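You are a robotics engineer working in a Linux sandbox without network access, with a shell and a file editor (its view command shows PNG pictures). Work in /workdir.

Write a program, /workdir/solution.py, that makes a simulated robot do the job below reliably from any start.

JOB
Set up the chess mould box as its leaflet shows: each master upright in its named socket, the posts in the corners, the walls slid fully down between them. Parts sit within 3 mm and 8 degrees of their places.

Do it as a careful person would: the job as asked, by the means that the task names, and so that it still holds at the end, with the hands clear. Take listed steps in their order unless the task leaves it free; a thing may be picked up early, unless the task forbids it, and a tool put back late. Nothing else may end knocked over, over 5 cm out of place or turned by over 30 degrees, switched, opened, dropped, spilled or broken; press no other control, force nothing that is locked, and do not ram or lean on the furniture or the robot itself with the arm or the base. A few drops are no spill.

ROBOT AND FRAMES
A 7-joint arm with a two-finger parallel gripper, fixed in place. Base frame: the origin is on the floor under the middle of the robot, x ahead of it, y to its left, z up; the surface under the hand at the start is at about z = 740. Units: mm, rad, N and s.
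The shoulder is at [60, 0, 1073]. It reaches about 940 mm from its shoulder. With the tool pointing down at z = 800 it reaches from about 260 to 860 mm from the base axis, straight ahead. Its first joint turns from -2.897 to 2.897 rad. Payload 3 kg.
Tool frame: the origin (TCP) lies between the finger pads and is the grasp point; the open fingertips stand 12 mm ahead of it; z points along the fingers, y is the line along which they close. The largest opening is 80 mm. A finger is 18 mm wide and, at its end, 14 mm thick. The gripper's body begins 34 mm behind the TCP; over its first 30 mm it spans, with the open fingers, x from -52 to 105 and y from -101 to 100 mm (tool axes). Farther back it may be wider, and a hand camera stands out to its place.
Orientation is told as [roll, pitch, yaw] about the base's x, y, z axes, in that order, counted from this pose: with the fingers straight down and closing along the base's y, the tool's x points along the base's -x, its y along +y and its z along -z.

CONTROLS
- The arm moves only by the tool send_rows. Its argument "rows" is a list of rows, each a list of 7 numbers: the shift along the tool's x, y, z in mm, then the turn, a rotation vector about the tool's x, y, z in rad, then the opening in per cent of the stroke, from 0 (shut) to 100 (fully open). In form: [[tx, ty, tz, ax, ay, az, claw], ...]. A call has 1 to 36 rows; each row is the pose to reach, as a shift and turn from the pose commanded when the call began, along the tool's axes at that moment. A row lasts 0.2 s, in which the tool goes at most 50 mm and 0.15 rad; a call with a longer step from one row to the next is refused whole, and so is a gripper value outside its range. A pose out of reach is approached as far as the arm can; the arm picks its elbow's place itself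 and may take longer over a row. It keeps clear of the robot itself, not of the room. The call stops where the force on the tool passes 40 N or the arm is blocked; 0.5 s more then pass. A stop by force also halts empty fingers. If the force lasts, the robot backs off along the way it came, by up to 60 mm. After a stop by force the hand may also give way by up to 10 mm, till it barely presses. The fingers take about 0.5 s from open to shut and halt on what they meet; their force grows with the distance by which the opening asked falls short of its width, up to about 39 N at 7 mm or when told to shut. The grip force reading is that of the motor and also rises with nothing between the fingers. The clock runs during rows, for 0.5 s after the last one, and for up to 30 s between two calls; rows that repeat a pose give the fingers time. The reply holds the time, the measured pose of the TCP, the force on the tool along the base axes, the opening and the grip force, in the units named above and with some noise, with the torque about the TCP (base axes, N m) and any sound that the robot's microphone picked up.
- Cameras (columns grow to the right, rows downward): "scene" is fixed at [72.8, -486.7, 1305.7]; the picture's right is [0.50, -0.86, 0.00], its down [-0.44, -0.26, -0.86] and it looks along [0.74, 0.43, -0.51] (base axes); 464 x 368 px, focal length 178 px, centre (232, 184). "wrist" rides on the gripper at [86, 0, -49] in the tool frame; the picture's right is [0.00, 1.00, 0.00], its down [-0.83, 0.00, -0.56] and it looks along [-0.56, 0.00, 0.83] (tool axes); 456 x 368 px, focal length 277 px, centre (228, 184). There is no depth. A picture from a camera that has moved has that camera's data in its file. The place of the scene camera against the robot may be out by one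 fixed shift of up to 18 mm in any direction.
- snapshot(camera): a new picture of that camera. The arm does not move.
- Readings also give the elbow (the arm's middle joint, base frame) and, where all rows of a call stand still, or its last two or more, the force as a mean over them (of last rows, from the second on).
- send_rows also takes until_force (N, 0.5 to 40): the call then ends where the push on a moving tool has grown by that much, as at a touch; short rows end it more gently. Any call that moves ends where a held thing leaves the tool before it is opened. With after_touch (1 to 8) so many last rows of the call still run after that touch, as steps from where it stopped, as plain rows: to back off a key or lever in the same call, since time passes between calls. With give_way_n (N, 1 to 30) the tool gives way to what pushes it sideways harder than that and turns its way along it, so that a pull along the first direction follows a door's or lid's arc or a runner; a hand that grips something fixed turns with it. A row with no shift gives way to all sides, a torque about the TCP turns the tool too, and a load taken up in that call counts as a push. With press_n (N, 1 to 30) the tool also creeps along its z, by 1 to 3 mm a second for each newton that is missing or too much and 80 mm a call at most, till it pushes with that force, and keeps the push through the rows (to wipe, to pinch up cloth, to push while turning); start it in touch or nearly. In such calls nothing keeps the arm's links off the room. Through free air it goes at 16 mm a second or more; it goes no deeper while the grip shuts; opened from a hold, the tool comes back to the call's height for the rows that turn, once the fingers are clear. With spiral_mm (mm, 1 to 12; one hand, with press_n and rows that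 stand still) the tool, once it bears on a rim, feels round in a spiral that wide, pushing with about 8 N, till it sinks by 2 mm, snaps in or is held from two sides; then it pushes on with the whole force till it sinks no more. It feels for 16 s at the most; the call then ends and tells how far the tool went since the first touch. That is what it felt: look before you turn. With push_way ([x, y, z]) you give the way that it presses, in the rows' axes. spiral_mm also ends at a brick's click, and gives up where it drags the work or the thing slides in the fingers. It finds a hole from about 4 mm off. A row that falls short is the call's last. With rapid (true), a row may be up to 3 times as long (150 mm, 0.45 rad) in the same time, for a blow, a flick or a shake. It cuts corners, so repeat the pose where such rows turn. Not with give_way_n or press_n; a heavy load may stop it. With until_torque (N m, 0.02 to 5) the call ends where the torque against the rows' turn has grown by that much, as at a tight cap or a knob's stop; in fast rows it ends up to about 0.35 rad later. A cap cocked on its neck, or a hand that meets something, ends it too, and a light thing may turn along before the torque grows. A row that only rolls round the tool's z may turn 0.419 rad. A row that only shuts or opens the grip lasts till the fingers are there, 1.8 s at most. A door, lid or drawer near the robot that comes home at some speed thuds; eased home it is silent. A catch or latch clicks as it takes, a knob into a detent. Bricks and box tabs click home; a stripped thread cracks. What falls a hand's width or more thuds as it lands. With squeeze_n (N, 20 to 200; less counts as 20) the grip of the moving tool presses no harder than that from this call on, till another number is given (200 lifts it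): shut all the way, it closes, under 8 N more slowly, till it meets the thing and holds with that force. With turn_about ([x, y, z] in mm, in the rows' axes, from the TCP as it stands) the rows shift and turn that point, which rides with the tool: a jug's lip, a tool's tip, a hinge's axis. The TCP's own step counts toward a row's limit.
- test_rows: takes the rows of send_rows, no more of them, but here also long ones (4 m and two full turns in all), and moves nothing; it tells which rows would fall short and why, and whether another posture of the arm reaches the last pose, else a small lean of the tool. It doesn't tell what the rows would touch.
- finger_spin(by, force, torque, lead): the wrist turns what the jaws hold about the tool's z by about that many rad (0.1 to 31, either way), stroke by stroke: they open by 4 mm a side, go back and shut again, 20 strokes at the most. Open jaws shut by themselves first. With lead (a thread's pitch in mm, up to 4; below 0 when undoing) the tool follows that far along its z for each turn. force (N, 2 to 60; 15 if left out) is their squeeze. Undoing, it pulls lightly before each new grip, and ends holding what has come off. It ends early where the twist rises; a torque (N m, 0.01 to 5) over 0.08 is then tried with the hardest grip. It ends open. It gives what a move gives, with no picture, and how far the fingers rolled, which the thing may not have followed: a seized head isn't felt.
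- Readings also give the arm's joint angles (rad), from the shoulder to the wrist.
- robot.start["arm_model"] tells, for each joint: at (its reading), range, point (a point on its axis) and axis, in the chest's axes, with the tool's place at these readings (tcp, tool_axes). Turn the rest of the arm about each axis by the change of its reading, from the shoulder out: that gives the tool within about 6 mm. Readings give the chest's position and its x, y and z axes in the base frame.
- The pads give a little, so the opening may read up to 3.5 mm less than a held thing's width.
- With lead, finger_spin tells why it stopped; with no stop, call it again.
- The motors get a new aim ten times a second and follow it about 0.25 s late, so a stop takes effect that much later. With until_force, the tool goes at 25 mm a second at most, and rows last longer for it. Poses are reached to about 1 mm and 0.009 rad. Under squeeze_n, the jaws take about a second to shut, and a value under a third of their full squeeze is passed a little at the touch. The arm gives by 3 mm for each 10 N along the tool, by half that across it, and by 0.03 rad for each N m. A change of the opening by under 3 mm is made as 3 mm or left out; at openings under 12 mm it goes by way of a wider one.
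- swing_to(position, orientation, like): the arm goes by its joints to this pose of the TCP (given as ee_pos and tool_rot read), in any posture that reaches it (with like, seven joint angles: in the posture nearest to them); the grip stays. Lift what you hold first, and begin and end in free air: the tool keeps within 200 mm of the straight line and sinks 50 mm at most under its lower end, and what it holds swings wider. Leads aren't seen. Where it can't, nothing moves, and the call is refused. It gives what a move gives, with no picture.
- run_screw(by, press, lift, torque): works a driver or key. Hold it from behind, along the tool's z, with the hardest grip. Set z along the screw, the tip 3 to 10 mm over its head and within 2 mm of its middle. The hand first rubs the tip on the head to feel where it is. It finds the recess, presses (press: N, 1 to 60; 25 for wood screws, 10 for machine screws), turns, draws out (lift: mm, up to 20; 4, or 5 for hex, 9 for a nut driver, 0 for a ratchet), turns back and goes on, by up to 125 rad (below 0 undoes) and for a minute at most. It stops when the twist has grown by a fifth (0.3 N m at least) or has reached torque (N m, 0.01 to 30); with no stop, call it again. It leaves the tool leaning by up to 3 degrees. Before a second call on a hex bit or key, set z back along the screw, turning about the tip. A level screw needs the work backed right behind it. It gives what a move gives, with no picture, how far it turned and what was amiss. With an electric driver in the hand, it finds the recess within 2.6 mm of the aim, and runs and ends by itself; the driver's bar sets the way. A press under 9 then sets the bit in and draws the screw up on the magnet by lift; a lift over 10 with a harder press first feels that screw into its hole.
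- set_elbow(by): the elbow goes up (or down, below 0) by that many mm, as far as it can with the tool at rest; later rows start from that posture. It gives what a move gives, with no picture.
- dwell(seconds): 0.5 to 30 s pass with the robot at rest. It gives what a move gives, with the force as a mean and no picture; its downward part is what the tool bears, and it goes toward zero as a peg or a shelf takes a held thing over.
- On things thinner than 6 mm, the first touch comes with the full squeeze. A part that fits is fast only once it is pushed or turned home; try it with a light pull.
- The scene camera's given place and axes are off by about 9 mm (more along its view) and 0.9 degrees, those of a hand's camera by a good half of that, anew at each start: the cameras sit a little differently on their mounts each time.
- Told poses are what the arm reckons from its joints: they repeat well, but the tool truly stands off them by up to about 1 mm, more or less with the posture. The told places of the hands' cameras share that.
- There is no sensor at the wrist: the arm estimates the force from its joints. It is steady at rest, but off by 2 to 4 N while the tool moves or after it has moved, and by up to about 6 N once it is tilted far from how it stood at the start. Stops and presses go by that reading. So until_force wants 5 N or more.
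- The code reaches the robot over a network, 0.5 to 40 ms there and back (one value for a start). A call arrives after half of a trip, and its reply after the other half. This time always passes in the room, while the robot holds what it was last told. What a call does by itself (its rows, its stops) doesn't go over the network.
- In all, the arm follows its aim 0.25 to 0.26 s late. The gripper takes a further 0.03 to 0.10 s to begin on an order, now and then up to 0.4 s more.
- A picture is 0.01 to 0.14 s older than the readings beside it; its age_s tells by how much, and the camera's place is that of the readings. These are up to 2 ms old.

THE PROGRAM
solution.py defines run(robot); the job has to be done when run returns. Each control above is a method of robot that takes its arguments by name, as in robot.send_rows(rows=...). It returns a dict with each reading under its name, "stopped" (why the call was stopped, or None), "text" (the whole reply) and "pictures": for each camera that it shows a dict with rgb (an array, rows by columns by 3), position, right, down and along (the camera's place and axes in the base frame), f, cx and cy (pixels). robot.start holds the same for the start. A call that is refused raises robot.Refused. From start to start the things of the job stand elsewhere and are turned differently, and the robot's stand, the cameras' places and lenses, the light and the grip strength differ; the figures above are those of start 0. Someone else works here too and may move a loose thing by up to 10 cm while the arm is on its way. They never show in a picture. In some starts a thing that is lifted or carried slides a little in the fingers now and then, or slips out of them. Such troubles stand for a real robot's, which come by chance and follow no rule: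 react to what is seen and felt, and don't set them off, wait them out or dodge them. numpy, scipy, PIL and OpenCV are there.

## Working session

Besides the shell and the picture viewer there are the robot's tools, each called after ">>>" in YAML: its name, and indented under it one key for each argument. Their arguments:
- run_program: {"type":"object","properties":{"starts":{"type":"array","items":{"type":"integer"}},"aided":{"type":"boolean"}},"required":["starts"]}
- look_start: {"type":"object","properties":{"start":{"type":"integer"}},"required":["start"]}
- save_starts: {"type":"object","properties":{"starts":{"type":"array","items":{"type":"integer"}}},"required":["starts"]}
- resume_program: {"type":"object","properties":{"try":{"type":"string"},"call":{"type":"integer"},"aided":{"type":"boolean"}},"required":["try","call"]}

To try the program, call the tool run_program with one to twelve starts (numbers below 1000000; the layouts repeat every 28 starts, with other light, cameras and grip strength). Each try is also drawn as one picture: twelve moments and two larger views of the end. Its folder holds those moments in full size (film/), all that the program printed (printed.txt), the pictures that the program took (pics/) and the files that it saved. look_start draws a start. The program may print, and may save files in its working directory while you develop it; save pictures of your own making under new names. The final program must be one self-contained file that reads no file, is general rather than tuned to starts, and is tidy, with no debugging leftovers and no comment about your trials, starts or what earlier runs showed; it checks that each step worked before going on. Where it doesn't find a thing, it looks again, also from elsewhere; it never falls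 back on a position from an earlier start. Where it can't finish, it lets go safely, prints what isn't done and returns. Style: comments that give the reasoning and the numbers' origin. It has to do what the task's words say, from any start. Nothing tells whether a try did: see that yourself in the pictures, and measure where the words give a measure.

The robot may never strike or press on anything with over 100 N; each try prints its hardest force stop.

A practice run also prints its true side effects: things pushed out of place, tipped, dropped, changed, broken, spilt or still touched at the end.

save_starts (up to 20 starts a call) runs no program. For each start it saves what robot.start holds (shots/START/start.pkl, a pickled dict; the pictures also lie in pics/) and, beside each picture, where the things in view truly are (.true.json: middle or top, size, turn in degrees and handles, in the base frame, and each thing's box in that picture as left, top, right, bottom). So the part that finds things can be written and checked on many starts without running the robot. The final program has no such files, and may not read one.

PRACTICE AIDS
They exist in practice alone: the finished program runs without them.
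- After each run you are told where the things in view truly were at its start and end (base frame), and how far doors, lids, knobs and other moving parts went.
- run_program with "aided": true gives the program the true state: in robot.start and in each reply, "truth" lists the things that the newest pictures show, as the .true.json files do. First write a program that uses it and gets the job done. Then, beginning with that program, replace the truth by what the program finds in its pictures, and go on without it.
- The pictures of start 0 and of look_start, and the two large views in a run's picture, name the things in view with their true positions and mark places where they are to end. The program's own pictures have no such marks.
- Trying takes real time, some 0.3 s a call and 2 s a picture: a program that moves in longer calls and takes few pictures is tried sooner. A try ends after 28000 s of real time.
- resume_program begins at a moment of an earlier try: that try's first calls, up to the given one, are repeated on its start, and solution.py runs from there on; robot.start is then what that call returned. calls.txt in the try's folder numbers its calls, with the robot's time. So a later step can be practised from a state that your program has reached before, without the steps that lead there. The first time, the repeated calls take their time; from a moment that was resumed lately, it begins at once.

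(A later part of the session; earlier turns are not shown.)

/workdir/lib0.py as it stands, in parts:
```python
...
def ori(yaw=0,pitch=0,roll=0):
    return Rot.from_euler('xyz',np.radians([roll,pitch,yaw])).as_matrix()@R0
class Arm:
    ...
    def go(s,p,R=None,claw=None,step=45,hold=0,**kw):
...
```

View /workdir/v/a_r.png

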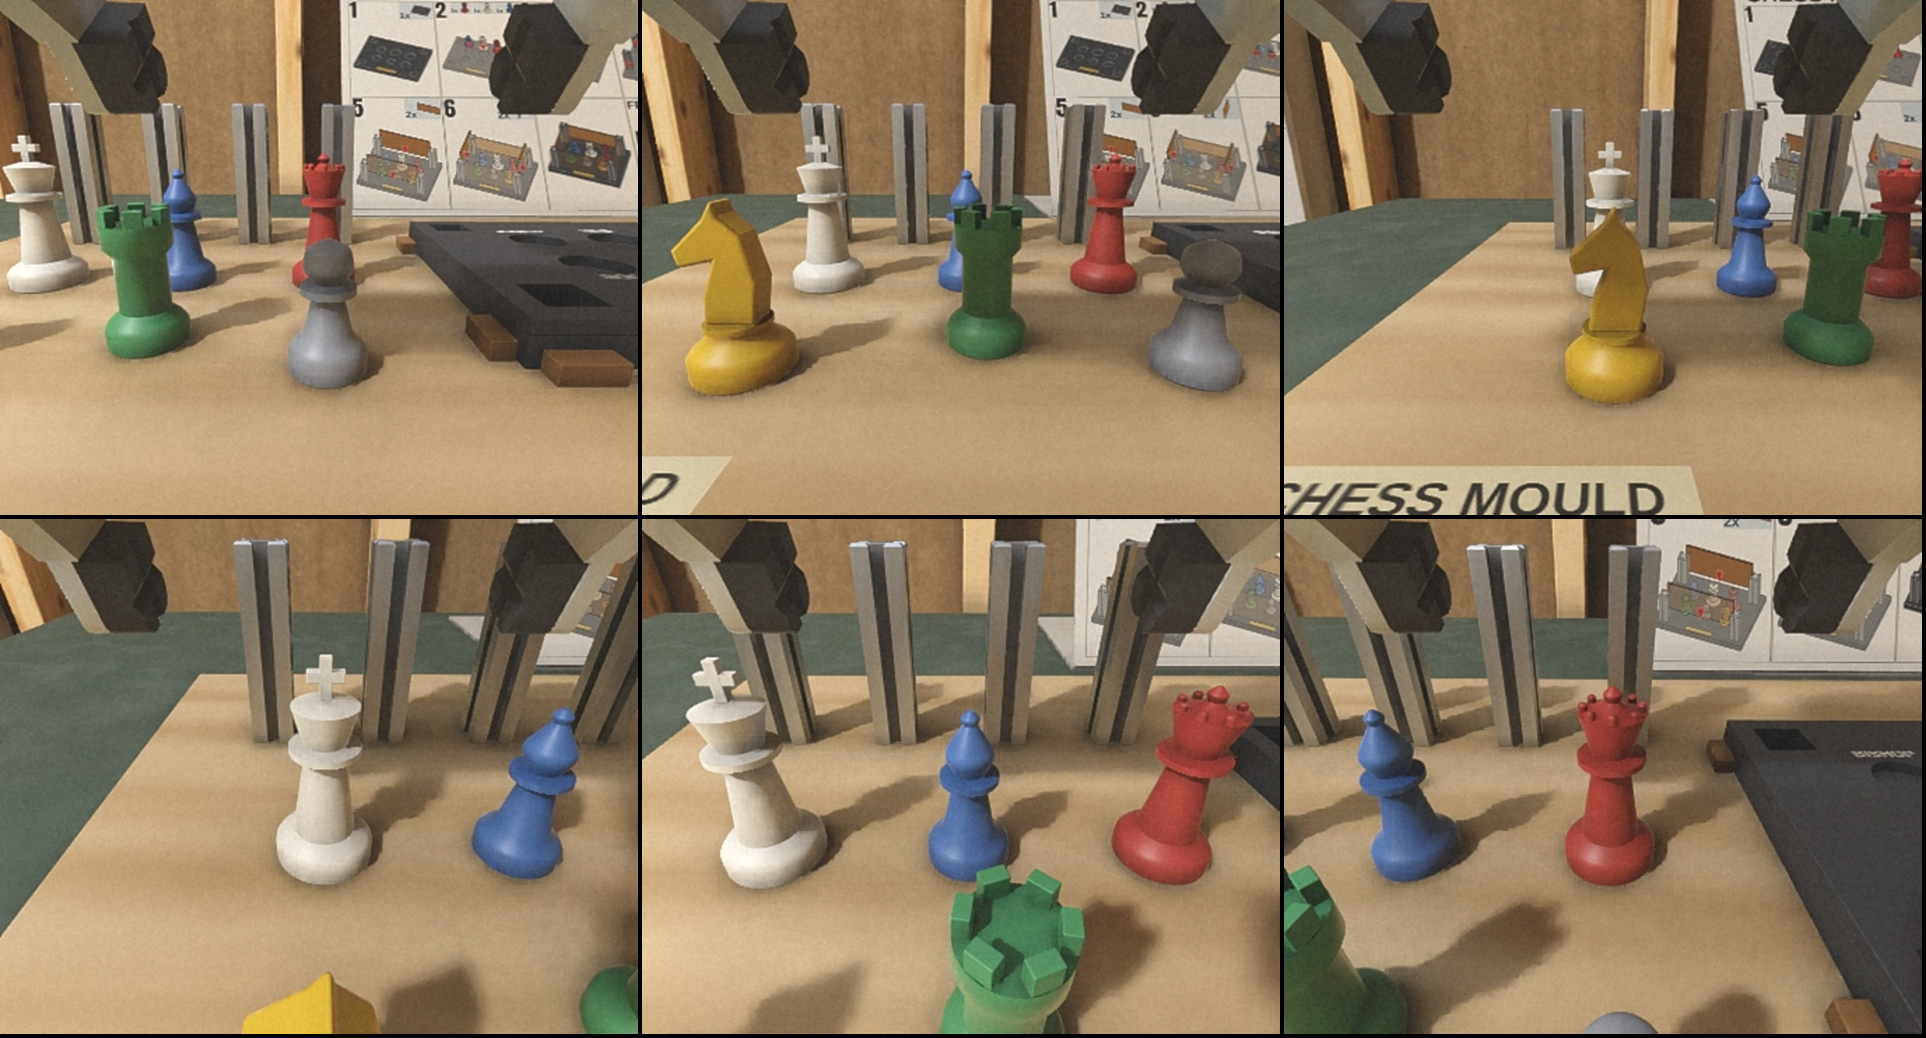

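View /workdir/v/b_r.png

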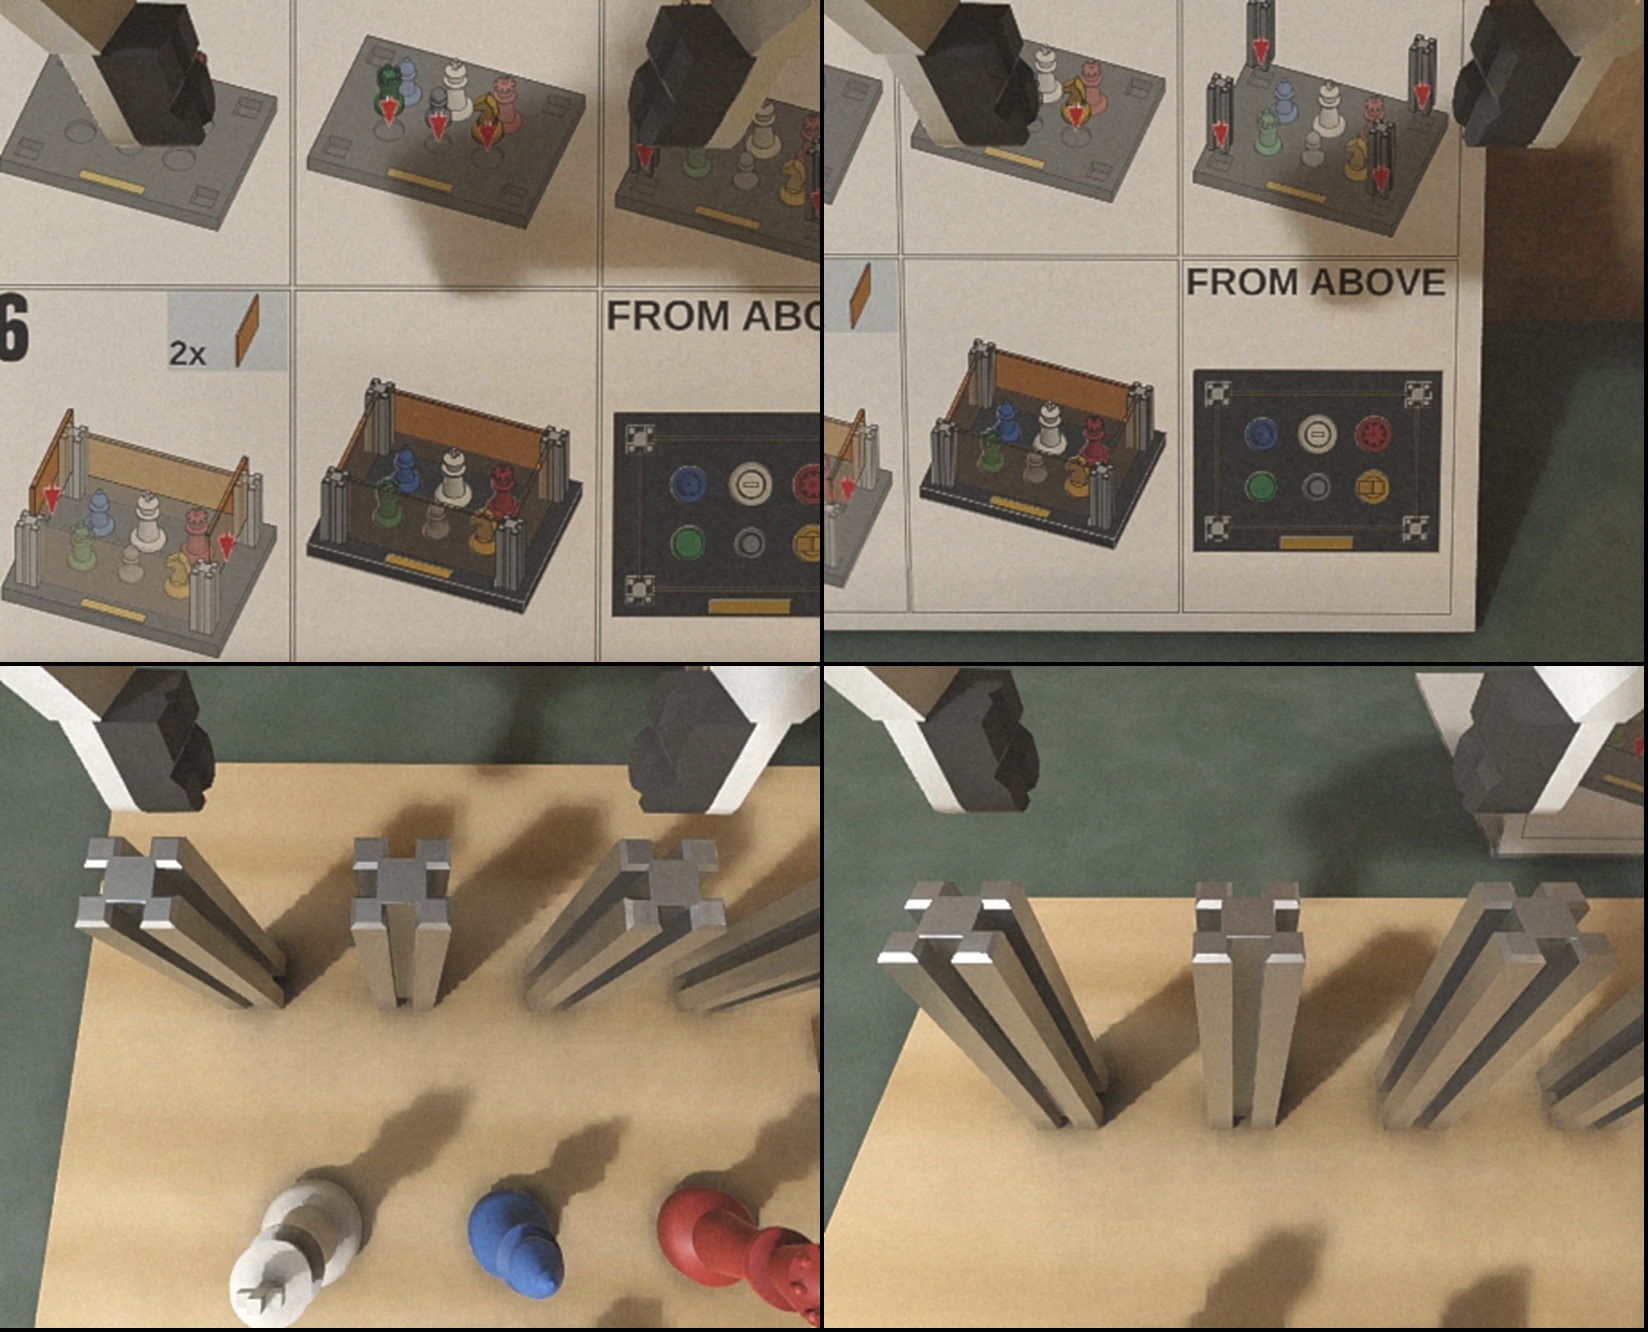

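```bash
cd /workdir && cat > geo.py <<'E'
import pickle, numpy as np, cv2, glob
from scipy.spatial.transform import Rotation as Rot
from scipy.ndimage import map_coordinates, gaussian_filter
from scipy.optimize import least_squares
from PIL import Image
def load(f):
    d=pickle.load(open(f,'rb')); p=d['pictures']['wrist']; p['reply']=d; return p
def cam(p,c=np.zeros(6)):
    R=np.array([p['right'],p['down'],p['along']]).T
    u,_,v=np.linalg.svd(R); R=u@v
    return p['position']+R@c[:3], R@Rot.from_rotvec(c[3:6]).as_matrix()
def proj(p,X,c=np.zeros(6)):
    o,R=cam(p,c); Y=(X-o)@R
    n=Y[...,:2]/Y[...,2:]
    fs=1+(c[6] if len(c)>6 else 0); k=c[7] if len(c)>7 else 0
    n=n*(1+k*(n**2).sum(-1,keepdims=True))
    return n*p['f']*fs+[p['cx']-.5,p['cy']-.5]
def warp(p,X,c=np.zeros(6)):
    uv=proj(p,X,c).astype(np.float32)
    return cv2.remap(p['rgb'],uv[...,0],uv[...,1],cv2.INTER_CUBIC)
E
cat > t1.py <<'E'
from geo import *
R0=np.diag([-1.,1,-1])
P=[load(f) for f in sorted(glob.glob('runs/005_start0/cal*.pkl'))]
for p in P:
    r=p['reply']; R=Rot.from_euler('xyz',r['tool_rot']).as_matrix()@R0
    print(np.round(R.T@(p['position']-r['ee_pos']),2),np.round(R.T@p['along'],4),np.round(R.T@p['right'],4),r['ee_pos'])
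s=6
yy,xx=np.meshgrid(110-np.arange(220*s)/s,85-np.arange(170*s)/s)
X=np.stack([660+xx,-135+yy,0*xx+765],-1)
im=warp(P[1],X); im=(255*(im/255.)**.6).astype(np.uint8)
for k in range(0,220*s,10*s): im[::4,k]=(255,0,0)
for k in range(5*s,170*s,10*s): im[k,::4]=(255,0,0)
Image.fromarray(im).save('v/a.png')
E
python3 t1.py
```

```text
Traceback (most recent call last):
  File "/workdir/t1.py", line 5, in <module>
    r=p['reply']; R=Rot.from_euler('xyz',r['tool_rot']).as_matrix()@R0
                                         ~^^^^^^^^^^^^
KeyError: 'tool_rot'
```

View /workdir/v/a.png

```text
The path /workdir/v/a.png does not exist. Please provide a valid path.
```

```bash
cd /workdir && python3 -c "
from geo import *
p=load('runs/005_start0/cal00.pkl'); print({k:v for k,v in p['reply'].items() if k not in('pictures','truth')}); print(p['position'],p['right'],p['along'])
R0=np.diag([-1.,1,-1]); out=[]
for s in range(28):
    r=pickle.load(open(f'shots/{s}/start.pkl','rb')); p=r['pictures']['wrist']
    R=Rot.from_euler('xyz',r['tool_rot']).as_matrix()@R0
    out.append([*(R.T@(p['position']-r['ee_pos'])),*(R.T@p['along']),*(R.T@p['right'])])
print(np.mean(out,0).round(4),np.std(out,0).round(4))
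"; sed -i '/r=p\[.reply/d;/print(np.round/d;/^for p in P/d' t1.py; python3 t1.py
```

```text
{'stopped': None, 'text': 'taken', 'taken': ''}
[ 564.  -135.2  941.9] [-5.e-04  1.e+00  5.e-04] [ 5.622e-01  7.000e-04 -8.270e-01]
[ 8.59715e+01 -3.94000e-02 -4.92848e+01 -5.62300e-01 -1.00000e-04
  8.26900e-01  1.00000e-04  1.00000e+00  1.00000e-04] [0.239  0.2979 0.1726 0.0009 0.001  0.0006 0.0012 0.     0.001 ]
```

View /workdir/v/a.png

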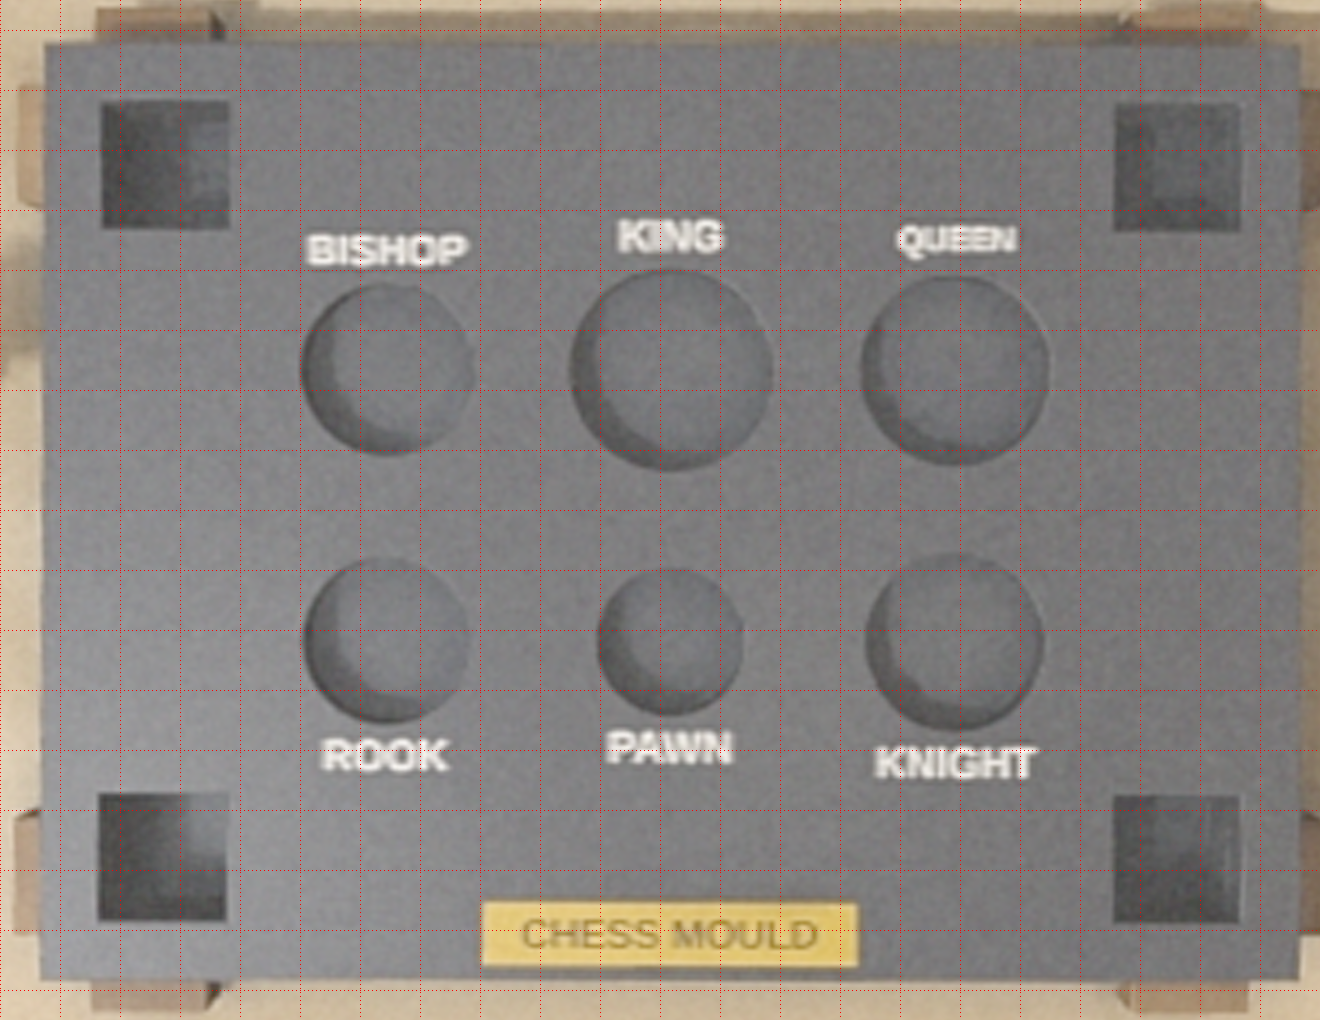

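```bash
cd /workdir && cat > t2.py <<'E'
from geo import *
import sys
P=[load(f) for f in sorted(glob.glob('runs/005_start0/cal*.pkl'))]
def rect(cx,cy,hx,hy,z=0,step=3,m=1.5):
    pts=[];nr=[]
    for s in(1,-1):
        for t in np.linspace(-1,1,max(3,int(2*GEOM_N(hy)/step))): pts.append((cx+s*hx,cy+t*(hy-m),z)); nr.append((s,0,0))
        for t in np.linspace(-1,1,max(3,int(2*GEOM_N(hx)/step))): pts.append((cx+t*(hx-m),cy+s*hy,z)); nr.append((0,s,0))
    return np.array(pts),np.array(nr,float)
def GEOM_N(h): return 5 if h<7 else 10 if h<15 else 30 if h<40 else 76 if h<85 else 100
def model(g):
    parts=[rect(0,0,g[0],g[1])]+[rect(sx*g[2],sy*g[3],g[4],g[4]) for sx in(1,-1) for sy in(1,-1)]+[rect(g[5],0,g[6],g[7],g[8])]
    kind=np.concatenate([np.full(len(p[0]),min(k,1) if k<5 else 2) for k,p in enumerate(parts)])
    return np.vstack([p[0] for p in parts]),np.vstack([p[1] for p in parts]),kind
def world(X,b,vec=False):
    R=Rot.from_rotvec([0,0,b[3]]).as_matrix()
    return X@R.T+(0 if vec else b[:3])
g0=np.array([76,102,56,82,10.4,-68.7,5.2,30.5,0.2]); b0=np.array([660,-135,765,0.]); c0=np.zeros(8)
def measure(p,g,b,c,w):
    X,N,kind=model(g); X=world(X,b);N=world(N,b,True)
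    T=np.cross([0,0,1],N)
    uv=proj(p,X,c); t=proj(p,X+T*.1,c)-uv; t/=np.linalg.norm(t,axis=1)[:,None]
    n=np.c_[t[:,1],-t[:,0]]; n*=np.sign(((proj(p,X+N*.1,c)-uv)*n).sum(1))[:,None]
    o,_=cam(p,c); facing=((o-X)*N).sum(1)>0
    ok=(uv[:,0]>8)&(uv[:,0]<447)&(uv[:,1]>8)&(uv[:,1]<359)&~((uv[:,1]>275)&((uv[:,0]<115)|(uv[:,0]>325)))
    ok&=~((kind==0)&facing)&~((kind==1)&~facing&False)
    gray=p['rgb'].astype(float).mean(2)
    s=np.arange(-w-2,w+2.01,.25)
    prof=0
    for d in(-1,0,1):
        q=uv[:,None]+n[:,None]*s[None,:,None]+t[:,None]*d
        prof=prof+map_coordinates(gray,[q[...,1],q[...,0]],order=1,mode='nearest')/3
    G=gaussian_filter(prof,(0,2.5),order=(0,1))*4*np.where(kind==2,-1,1)[:,None]
    G[:,:8]=0;G[:,-8:]=0
    i=G.argmax(1); i=np.clip(i,1,len(s)-2); k=np.arange(len(i))
    a,m,e=G[k,i-1],G[k,i],G[k,i+1]
    off=s[i]+.25*.5*(a-e)/np.minimum(a-2*m+e,-1e-6)
    ok&=(m>2)&(abs(off)<w-.3)
    return ok,uv+n*off[:,None],n,kind
x=np.r_[g0,b0,c0]
def solve(x,free,w,extra=False):
    M=[measure(p,x[:9],x[9:13],x[13:21],w) for p in P]
    def res(y):
        z=x.copy(); z[free]=y[:len(free)]
        X=world(model(z[:9])[0],z[9:13])
        out=[]
        for j,(p,(ok,q,n,kind)) in enumerate(zip(P,M)):
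            Xj=X+(y[len(free)+3*j:len(free)+3*j+3] if extra else 0)
            out.append(((proj(p,Xj,z[13:21])-q)*n).sum(1)[ok])
        if extra: out.append(y[len(free):]*.5)
        return np.concatenate(out)
    r=least_squares(res,np.r_[x[free],np.zeros(3*len(P) if extra else 0)],loss='cauchy',f_scale=max(.3,w/6),x_scale='jac')
    x=x.copy(); x[free]=r.x[:len(free)]
    print(w,len(r.fun),'mad',np.median(abs(r.fun)).round(3),'g',x[:9].round(2),'b',x[9:13].round(3),'c',x[13:16].round(2),x[16:21].round(4))
    if extra: print(r.x[len(free):].reshape(-1,3).round(2))
    return x
f1=[9,10,12,13,14,15,16,17,18]
for w in(12,8,4,2): x=solve(x,f1,w)
x=solve(x,f1+[11],2)
x=solve(x,f1+[11]+list(range(9)),2)
x=solve(x,f1+[11,19,20]+list(range(9)),2)
x=solve(x,f1+[11,19,20]+list(range(9)),2,True)
np.save('cal5.npy',x)
E
python3 t2.py; grep -B1 'snap cal' runs/005_start0/printed.txt | python3 -c "
import sys,re,numpy as np
from geo import *
L=[l for l in sys.stdin if l.startswith('go')]
for k,l in enumerate(L):
    ee=eval(re.findall(r'-> (\[.*?\])',l)[0]); p=load(f'runs/005_start0/cal{k:02d}.pkl'); o,R=cam(p); print((R.T@(ee-o)).round(2),end=' ')
"
```

```text
12 4096 mad 0.56 g [ 76.  102.   56.   82.   10.4 -68.7   5.2  30.5   0.2] b [ 6.60177e+02 -1.34693e+02  7.65000e+02 -3.00000e-03] c [ 1.78 -1.44  5.86] [-0.0032  0.0012  0.0009  0.      0.    ]
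8 4149 mad 0.445 g [ 76.  102.   56.   82.   10.4 -68.7   5.2  30.5   0.2] b [ 6.60064e+02 -1.34653e+02  7.65000e+02 -2.00000e-03] c [ 2.25 -1.75  5.79] [-0.0047 -0.0003 -0.0003  0.      0.    ]
4 3909 mad 0.253 g [ 76.  102.   56.   82.   10.4 -68.7   5.2  30.5   0.2] b [ 6.59926e+02 -1.34564e+02  7.65000e+02  1.00000e-03] c [ 2.14 -1.48  5.46] [-0.0039  0.0005 -0.0033  0.      0.    ]
2 3820 mad 0.207 g [ 76.  102.   56.   82.   10.4 -68.7   5.2  30.5   0.2] b [ 6.59891e+02 -1.34550e+02  7.65000e+02  2.00000e-03] c [ 2.16 -1.34  5.41] [-0.0034  0.0005 -0.0038  0.      0.    ]
2 3803 mad 0.204 g [ 76.  102.   56.   82.   10.4 -68.7   5.2  30.5   0.2] b [ 6.59895e+02 -1.34557e+02  7.65396e+02  1.00000e-03] c [ 2.17 -1.17  5.03] [-0.0033  0.0004 -0.0035  0.      0.    ]
2 3811 mad 0.15 g [ 76.02 102.01  56.07  82.06  10.36 -68.08   5.11  30.13   0.96] b [ 6.59832e+02 -1.34543e+02  7.65315e+02  1.00000e-03] c [ 2.17 -1.11  5.11] [-0.0029  0.0004 -0.0033  0.      0.    ]
2 3811 mad 0.148 g [ 76.19 102.21  56.19  82.24  10.38 -68.24   5.11  30.19   0.96] b [ 6.59827e+02 -1.34540e+02  7.65354e+02  1.00000e-03] c [ 2.2  -1.03  4.84] [-0.0027  0.0003 -0.0033 -0.0016  0.0023]
2 3849 mad 0.111 g [ 75.9  101.81  55.97  81.95  10.34 -68.     5.1   30.08   0.89] b [ 6.59832e+02 -1.34566e+02  7.65325e+02  1.00000e-03] c [ 2.27 -1.52  4.84] [-0.0044 -0.0002 -0.0029  0.0024  0.0023]
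[[-0.02 -0.04 -0.13]
 [ 0.02  0.01  0.23]
 [ 0.11 -0.06 -0.09]
 [-0.11  0.22  0.04]
 [ 0.01  0.03 -0.05]
 [ 0.06 -0.04  0.05]
 [ 0.18 -0.03  0.07]
 [-0.06 -0.09 -0.03]
 [-0.09 -0.1  -0.  ]
 [ 0.08  0.07  0.17]
 [ 0.21 -0.11 -0.01]
 [-0.19  0.14 -0.14]
 [-0.18  0.02 -0.09]]
[ 0.33 43.57 89.23] [-8.000e-02  4.403e+01  8.923e+01] [-7.000e-02  4.341e+01  8.936e+01] [-0.37 43.61 89.47] [-0.22 43.42 89.19] [-0.26 43.56 89.31] [ 0.12 43.52 89.52] [ 0.52 43.61 89.33] [ 0.67 43.23 89.19] [ 0.49 43.73 89.37] [ 0.2  43.73 89.3 ] [6.000e-02 4.367e+01 8.924e+01] [1.000e-02 4.382e+01 8.906e+01] 
```

```bash
cd /workdir && cat lib0.py > solution.py; cat >> solution.py <<'E'
def run(robot):
    a=Arm(robot)
    a.go([650,-135,893],ori(0),hold=2)
    k=0
    for d in [(0,0,0)]+[(.2,0,0)]*10+[(0,.25,0)]*8+[(0,0,.3)]*6+[(0,0,20),(0,0,-20)]*2:
        r=robot.send_rows(rows=[[*d,0,0,0,100]])
        p=robot.snapshot(camera='wrist')['pictures']['wrist']
        pickle.dump((d,{k:v for k,v in r.items() if k!='truth'},p),open(f's{k:02d}.pkl','wb')); k+=1
    for w in [(.002,0,0)]*6+[(0,0,.002)]*6:
        r=robot.send_rows(rows=[[0,0,0,*w,100]])
        p=robot.snapshot(camera='wrist')['pictures']['wrist']
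        pickle.dump((w,{k:v for k,v in r.items() if k!='truth'},p),open(f's{k:02d}.pkl','wb')); k+=1
E
python3 - <<'E'
s=open('/workdir/t2.py').read()
open('/workdir/t2lib.py','w').write(s[:s.index('x=np.r_[g0')].replace("P=[load","#"))
E
```

```text
(no output)
```

>>> run_program:
  starts: [0]

```text
start 0: the program ran to its end; ended at 33 s after 83 calls; force stops 0; side effects: none; picture: runs/006_start0/film.png
truly, at the start (base frame, mm): blue bishop master middle [660.0, 90.0, 775.0], turned -90.0 degrees; white king master middle [660.0, 155.0, 782.0], turned -90.0 degrees; red queen master middle [660.0, 25.0, 779.0], turned -90.0 degrees; green rook master middle [602.0, 84.0, 771.0], turned 21.0 degrees; grey pawn master middle [585.0, 25.0, 768.0], turned -90.0 degrees; yellow knight master middle [585.0, 155.0, 774.0], turned -90.0 degrees; slotted corner post middle [745.0, 15.0, 793.0], turned -90.0 degrees; slotted corner post middle [745.0, 70.0, 793.0], turned -90.0 degrees; slotted corner post middle [745.0, 125.0, 793.0], turned -90.0 degrees; slotted corner post middle [745.0, 180.0, 793.0], turned -90.0 degrees; long mould wall middle [660.0, -460.0, 788.0], turned 0.0 degrees; long mould wall middle [660.0, -405.0, 788.0], turned 0.0 degrees; short mould wall middle [660.0, -350.0, 788.0], turned 0.0 degrees; short mould wall middle [660.0, -295.0, 788.0], turned 0.0 degrees
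truly, at the end (base frame, mm): blue bishop master middle [660.0, 90.0, 775.0], turned -90.0 degrees; white king master middle [660.0, 155.0, 782.0], turned -90.0 degrees; red queen master middle [660.0, 25.0, 779.0], turned -90.0 degrees; green rook master middle [602.0, 84.0, 771.0], turned 21.0 degrees; yellow knight master middle [585.0, 155.0, 774.0], turned -90.0 degrees; slotted corner post middle [745.0, 15.0, 793.0], turned -90.0 degrees; slotted corner post middle [745.0, 70.0, 793.0], turned -90.0 degrees; slotted corner post middle [745.0, 125.0, 793.0], turned -90.0 degrees; slotted corner post middle [745.0, 180.0, 793.0], turned -90.0 degrees; long mould wall middle [660.0, -460.0, 788.0], turned 0.0 degrees; long mould wall middle [660.0, -405.0, 788.0], turned 0.0 degrees; short mould wall middle [660.0, -350.0, 788.0], turned 0.0 degrees; short mould wall middle [660.0, -295.0, 788.0], turned 0.0 degrees; mould base middle [660.0, -135.0, 757.0], turned -90.0 degrees; chess mould parts board middle [685.0, -135.0, 750.0], turned -90.0 degrees; chess mould leaflet middle [969.0, -209.0, 873.0], turned -90.0 degrees
go [ 650 -135  893] -> [649.3, -135.4, 892.8] [0.0, 0.002, 0.002] F [0.3, 0.8, -1.6] op 79.9 0.1 None [] 1.21
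```

```bash
cd /workdir && cat > t3.py <<'E'
from t2lib import *
x=np.load('cal5.npy'); g,b,c=x[:9],x[9:13],x[13:21]
for f in sorted(glob.glob('runs/006_start0/s[0-9]*.pkl')):
    d,r,p=pickle.load(open(f,'rb'))
    ok,q,n,kind=measure(p,g,b,c,3)
    X=world(model(g)[0],b)
    rr=least_squares(lambda y:((proj(p,X-y,c)-q)*n).sum(1)[ok],np.zeros(3),loss='cauchy',f_scale=.3)
    o,R=cam(p)
    print(d,r['ee_pos'],r['tool_rot'],'cam->tcp',(o+R@[0,43.6,89.3]).round(2),'vis',rr.x.round(2),np.round([p['right'][0],p['right'][2]],4))
E
python3 t3.py
```

```text
(0, 0, 0) [649.4, -135.4, 892.8] [0.0, 0.0, 0.002] cam->tcp [ 649.28 -135.7   892.88] vis [0.15 0.06 0.01] [-0.0009  0.0005]
(0.2, 0, 0) [649.4, -135.3, 892.8] [0.0, 0.0, 0.002] cam->tcp [ 649.28 -135.69  892.88] vis [ 0.14  0.06 -0.  ] [-0.0009  0.0005]
(0.2, 0, 0) [649.4, -135.3, 892.8] [0.0, 0.0, 0.002] cam->tcp [ 649.28 -135.69  892.88] vis [0.15 0.05 0.  ] [-0.0009  0.0005]
(0.2, 0, 0) [649.4, -135.4, 892.8] [0.0, 0.0, 0.002] cam->tcp [ 649.28 -135.7   892.88] vis [ 0.16  0.08 -0.  ] [-0.0009  0.0005]
(0.2, 0, 0) [649.4, -135.4, 892.8] [0.0, 0.0, 0.002] cam->tcp [ 649.28 -135.7   892.88] vis [ 0.15  0.05 -0.  ] [-0.0009  0.0005]
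(0.2, 0, 0) [649.4, -135.3, 892.8] [0.0, 0.0, 0.002] cam->tcp [ 649.28 -135.69  892.88] vis [ 0.15  0.07 -0.01] [-0.0009  0.0005]
(0.2, 0, 0) [648.4, -135.4, 892.6] [0.0, 0.0, 0.002] cam->tcp [ 648.68 -135.22  892.69] vis [-0.12 -0.09  0.11] [-0.0009  0.0001]
(0.2, 0, 0) [648.4, -135.5, 892.5] [0.0, 0.0, 0.002] cam->tcp [ 648.57 -135.23  892.58] vis [-0.07 -0.16  0.11] [-0.0008  0.0001]
(0.2, 0, 0) [648.4, -135.5, 892.5] [0.0, 0.0, 0.002] cam->tcp [ 648.68 -135.23  892.58] vis [-0.17 -0.17  0.15] [-0.0008  0.0001]
(0.2, 0, 0) [648.4, -135.5, 892.5] [0.0, 0.0, 0.002] cam->tcp [ 648.68 -135.22  892.58] vis [-0.16 -0.16  0.14] [-0.0008  0.0001]
(0.2, 0, 0) [647.8, -135.8, 892.4] [0.0, 0.0, 0.002] cam->tcp [ 647.78 -135.92  892.79] vis [-0.15 -0.1  -0.06] [-0.0007  0.0004]
(0, 0.25, 0) [646.9, -135.1, 892.4] [0.0, 0.0, 0.002] cam->tcp [ 647.18 -135.02  892.69] vis [-0.01 -0.07  0.  ] [-0.0007  0.0005]
(0, 0.25, 0) [647.0, -135.2, 892.5] [0.0, 0.0, 0.002] cam->tcp [ 647.18 -135.1   892.69] vis [ 0.02 -0.02  0.05] [-0.0008  0.0006]
(0, 0.25, 0) [646.9, -135.2, 892.4] [0.0, 0.0, 0.002] cam->tcp [ 647.18 -135.11  892.69] vis [-0.03 -0.03  0.07] [-0.0007  0.0006]
(0, 0.25, 0) [648.2, -134.5, 892.6] [0.0, 0.0, 0.002] cam->tcp [ 647.97 -134.4   892.88] vis [ 0.06 -0.16 -0.06] [-0.0009  0.0005]
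(0, 0.25, 0) [648.2, -134.5, 892.6] [0.0, 0.0, 0.002] cam->tcp [ 647.88 -134.5   892.88] vis [ 0.12 -0.13 -0.09] [-0.0008  0.0005]
(0, 0.25, 0) [648.2, -134.5, 892.6] [0.0, 0.0, 0.002] cam->tcp [ 647.88 -134.5   892.88] vis [ 0.13 -0.13 -0.07] [-0.0008  0.0005]
(0, 0.25, 0) [647.4, -133.3, 892.5] [0.0, 0.0, 0.002] cam->tcp [ 647.47 -133.68  892.58] vis [ 0.04 -0.01  0.16] [-0.0011  0.0005]
(0, 0.25, 0) [647.4, -133.4, 892.6] [0.0, 0.0, 0.002] cam->tcp [ 647.57 -133.78  892.58] vis [-0.05  0.01  0.21] [-0.001   0.0006]
(0, 0, 0.3) [647.4, -133.4, 892.5] [0.0, 0.0, 0.002] cam->tcp [ 647.47 -133.78  892.58] vis [0.03 0.02 0.19] [-0.001   0.0006]
(0, 0, 0.3) [647.4, -133.4, 892.5] [0.0, 0.0, 0.002] cam->tcp [ 647.47 -133.78  892.58] vis [0.04 0.02 0.18] [-0.001   0.0006]
(0, 0, 0.3) [647.3, -133.5, 891.6] [0.0, 0.0, 0.002] cam->tcp [ 647.48 -133.62  891.69] vis [ 0.06 -0.15  0.07] [-0.0005  0.0008]
(0, 0, 0.3) [647.3, -133.5, 891.7] [0.0, 0.0, 0.002] cam->tcp [ 647.48 -133.63  891.69] vis [ 0.05 -0.19  0.11] [-0.0004  0.0008]
(0, 0, 0.3) [647.3, -133.5, 891.7] [0.0, 0.0, 0.002] cam->tcp [ 647.48 -133.62  891.69] vis [ 0.05 -0.18  0.11] [-0.0005  0.0008]
(0, 0, 0.3) [647.3, -133.5, 891.7] [0.0, 0.0, 0.002] cam->tcp [ 647.48 -133.62  891.69] vis [ 0.05 -0.19  0.08] [-0.0004  0.0008]
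(0, 0, 20) [648.1, -134.0, 870.7] [0.0, 0.0, 0.002] cam->tcp [ 647.99 -134.03  870.81] vis [-0.02  0.02 -0.02] [-0.0007  0.0002]
(0, 0, -20) [647.3, -133.6, 891.1] [0.0, 0.002, 0.002] cam->tcp [ 647.46 -133.62  891.36] vis [ 0.26 -0.2   0.69] [-0.0007  0.0005]
(0, 0, 20) [647.7, -134.0, 871.6] [0.0, 0.0, 0.002] cam->tcp [ 647.5  -133.82  871.63] vis [ 0.32 -0.08  0.08] [-0.0008  0.0003]
(0, 0, -20) [647.0, -133.6, 890.3] [0.0, 0.002, 0.002] cam->tcp [ 646.93 -133.62  890.5 ] vis [ 0.36 -0.13  0.85] [-0.0006  0.0006]
(0.002, 0, 0) [647.3, -133.8, 890.7] [0.0, 0.0, 0.002] cam->tcp [ 647.17 -133.81  890.98] vis [ 0.03 -0.07 -0.2 ] [-0.0008  0.0004]
(0.002, 0, 0) [647.2, -133.8, 890.6] [0.0, 0.0, 0.002] cam->tcp [ 647.17 -133.81  890.87] vis [ 0.03 -0.03 -0.19] [-0.0008  0.0004]
(0.002, 0, 0) [647.2, -133.8, 890.6] [0.0, 0.0, 0.002] cam->tcp [ 647.17 -133.81  890.87] vis [ 0.03 -0.08 -0.18] [-0.0008  0.0004]
(0.002, 0, 0) [647.2, -133.6, 890.5] [-0.009, -0.004, 0.002] cam->tcp [ 647.1  -133.58  890.68] vis [ 0.07  0.08 -0.06] [-0.001  -0.0076]
(0.002, 0, 0) [647.2, -133.7, 890.7] [-0.007, -0.004, 0.002] cam->tcp [ 647.09 -133.58  890.87] vis [ 0.06 -0.16 -0.07] [-0.0008 -0.0072]
(0.002, 0, 0) [647.2, -133.7, 890.6] [-0.007, -0.004, 0.002] cam->tcp [ 647.09 -133.58  890.77] vis [ 0.05 -0.13 -0.03] [-0.0008 -0.0072]
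(0, 0, 0.002) [647.2, -133.7, 890.6] [-0.007, -0.004, 0.002] cam->tcp [ 647.09 -133.58  890.77] vis [ 0.04 -0.13 -0.03] [-0.0008 -0.0072]
(0, 0, 0.002) [648.2, -133.2, 890.9] [-0.011, 0.002, -0.004] cam->tcp [ 647.85 -133.49  891.04] vis [ 0.13 -0.09  0.09] [ 0.0047 -0.0099]
(0, 0, 0.002) [647.8, -133.4, 890.9] [-0.011, 0.002, -0.004] cam->tcp [ 647.45 -133.72  891.15] vis [ 0.15  0.05 -0.06] [ 0.0051 -0.0098]
(0, 0, 0.002) [647.8, -133.4, 890.9] [-0.011, 0.002, -0.004] cam->tcp [ 647.45 -133.62  891.15] vis [ 0.16 -0.03 -0.07] [ 0.0051 -0.0097]
(0, 0, 0.002) [647.8, -133.4, 891.0] [-0.01, 0.002, -0.014] cam->tcp [ 647.54 -133.5   890.85] vis [ 0.06 -0.08  0.27] [ 0.014  -0.0099]
(0, 0, 0.002) [647.8, -133.4, 890.9] [-0.01, 0.002, -0.012] cam->tcp [ 647.54 -133.57  890.75] vis [ 0.06 -0.01  0.32] [ 0.0136 -0.01  ]
```

```bash
cd /workdir && cat > t4.py <<'E'
from geo import *
c=np.load('cal5.npy')[13:21]
D='runs/005_start0/'
s=12; ims=[]
for f,xy,H in [('side2',(585,155),52),('side1',(602,84),52),('side0',(585,25),52),('sideb0',(660,155),70),('sideb1',(660,90),70),('sideb2',(660,25),70),('side1',(660,155),70),('side2',(660,90),70),('side1',(660,25),70)]:
    p=load(D+f+'.pkl'); o,_=cam(p,c); ctr=np.array([xy[0]-.17,xy[1]+.45,749.3])
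    d=ctr-o; d[2]=0; d/=np.linalg.norm(d); l=np.cross([0,0,1],d)
    u,z=np.meshgrid(20-np.arange(40*s)/s,H-np.arange((H+6)*s)/s)
    im=warp(p,ctr+u[...,None]*l+z[...,None]*[0,0,1],c)
    for k in range(0,40*s,5*s): im[::6,k]=(0,0,0)
    for zz in range(0,H,5):
        im[(H-zz)*s,::6]=(0,0,0); cv2.putText(im,str(zz),(0,(H-zz)*s),0,.5,(0,0,0),1)
    ims.append(im)
Image.fromarray(np.hstack(ims[:3])).save('v/a.png');Image.fromarray(np.hstack(ims[6:])).save('v/b.png')
E
python3 t4.py
```

```text
(no output)
```

View /workdir/v/a.png

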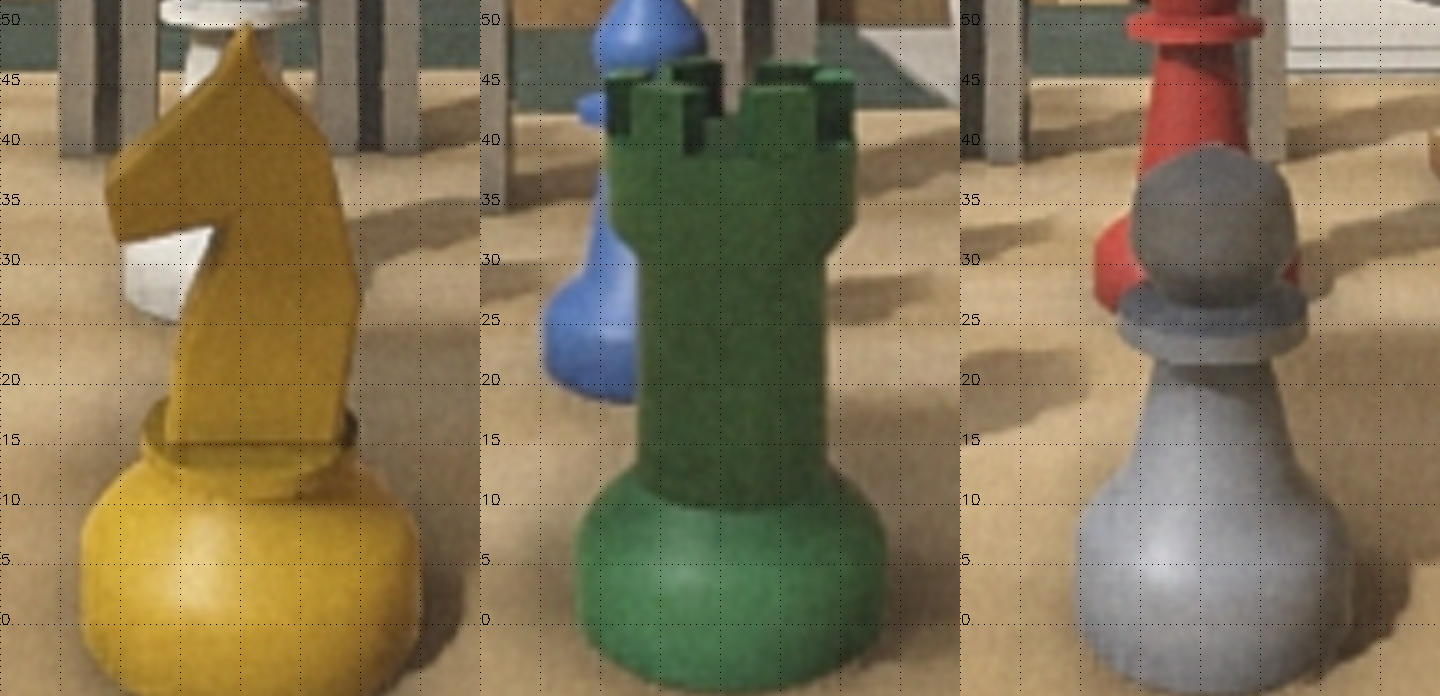

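View /workdir/v/b.png

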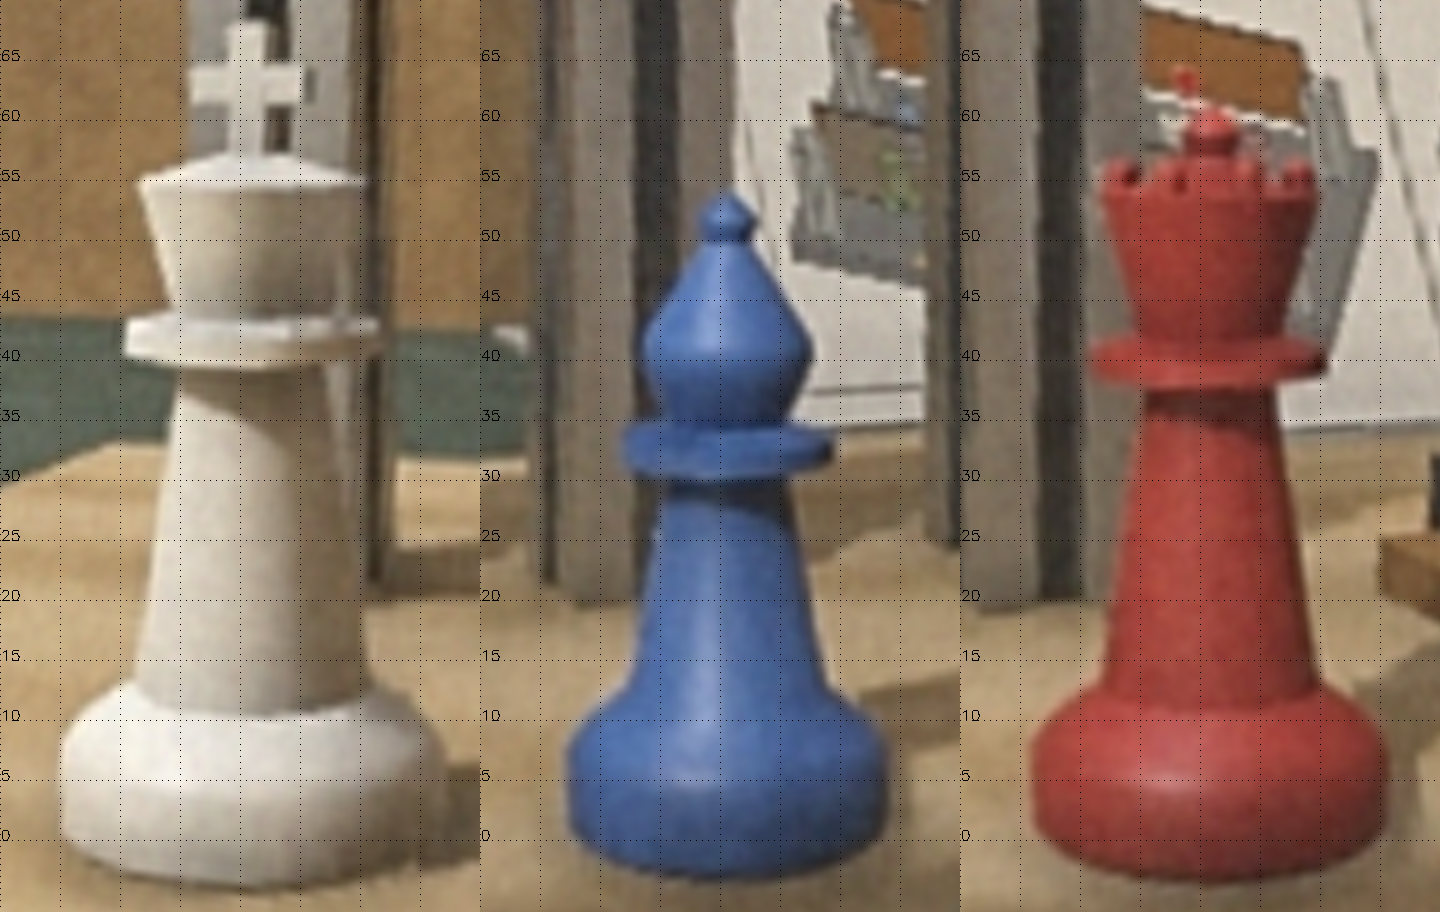

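```bash
cd /workdir && cat > lib1.py <<'E'
import numpy as np, time, pickle
from scipy.spatial.transform import Rotation as Rot
from PIL import Image
R0=np.diag([-1.,1,-1])
def rot_of(rpy): return Rot.from_euler('xyz',rpy).as_matrix()@R0
def ori(yaw=0,pitch=0,roll=0):
    return Rot.from_euler('xyz',np.radians([roll,pitch,yaw])).as_matrix()@R0
class Arm:
    def __init__(s,robot):
        s.r=robot; s.last=robot.start; s.claw=s.last['opening']; s.sync(); s.v=True
    def sync(s):
        s.p=np.array(s.last['ee_pos'],float); s.R=rot_of(s.last['tool_rot'])
    def go(s,p=None,R=None,claw=None,step=45,hold=0,**kw):
        if claw is not None: s.claw=claw
        R=s.R if R is None else R
        p=s.p if p is None else np.array(p,float)
        d=s.R.T@(p-s.p); w=Rot.from_matrix(s.R.T@R).as_rotvec()
        n=int(max(1,np.ceil(np.linalg.norm(d)/step),np.ceil(np.linalg.norm(w)/0.14)))
        rows=[[*map(float,d*k/n),*map(float,w*k/n),min(100,s.claw/.8)] for k in range(1,n+1)]
        rows+=[rows[-1]]*hold
        s.last=l=s.r.send_rows(rows=rows,**kw)
        s.p,s.R=p,R
        if l['stopped'] or 'press_n' in kw or np.linalg.norm(p-l['ee_pos'])>4: s.sync()
        extra=[x for x in l['text'].split('\n') if not x.startswith(('time_s','ee_pos','tool_rot','contact','mean f','ft_t','opening','gripper_f','joint','elbow','chest'))]
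        if s.v or kw or extra: print('go',np.round(p,1),kw or '','->',l['ee_pos'],l['tool_rot'],'F',l['contact_force'],l['ft_torque'],'op',l['opening'],l['gripper_force'],l['stopped'],extra or '')
        return l
    def snap(s,name,cam='wrist',show=None):
        r=s.r.snapshot(camera=cam)
        pic=r['pictures'][cam]
        Image.fromarray(pic['rgb']).save(name+'.png')
        pickle.dump(r,open(name+'.pkl','wb'))
        if show: print('   truth',[(t['centre'],t['yaw'],t['tilt'],t['foot_top_z']) for t in r.get('truth',[]) if show in t['name']])
        return pic
    def look(s,name,cam_pos,yaw,pitch,roll=0):
        R=ori(yaw,pitch,roll)
        s.go(np.array(cam_pos,float)-R@[86,0,-49],R,hold=2)
        return s.snap(name)
E
cat lib1.py > solution.py; cat >> solution.py <<'E'
def run(robot):
    a=Arm(robot); a.v=False
    off=np.array([-.17,.45,.3]); B=np.array([660,-135,765.])+off
    for name,xy,h,sock in [('queen',(660,25),47,(22,-46)),('post',(745,15),76,(56,82))]:
        P=np.array([*xy,749+h])+off
        a.go([*P[:2],900],ori(0),claw=45); a.go(P,hold=1); a.v=True
        a.go(claw=0,hold=3); a.v=False
        a.go([*P[:2],900],hold=1); a.snap(name+'_held',show=name)
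        T=B+[*sock,h]
        a.go([*T[:2],900]); 
        for d in [(0,0),(.7,0),(1.4,0),(2.1,0),(0,1),(0,2),(3,0)]:
            a.go(T+[*d,4],hold=2); a.snap(name+'_over')
            print('offset',d,a.last['ee_pos'])
            a.go(T+[*d,-16],step=2,until_force=8)
            a.snap(name+'_%d_%d'%(d[0]*10,d[1]*10),show=name if name!='post' else None)
            a.v=True; a.go(hold=1); a.v=False
            a.go([*a.p[:2],T[2]+4])
        a.go(T+[2.5,1,1]); a.go(hold=30,press_n=12,spiral_mm=4); a.snap(name+'_spiral',show=name)
        a.go(claw=34,hold=2); a.go([*a.p[:2],900]); a.snap(name+'_end',show=name)
E
```

```text
(no output)
```

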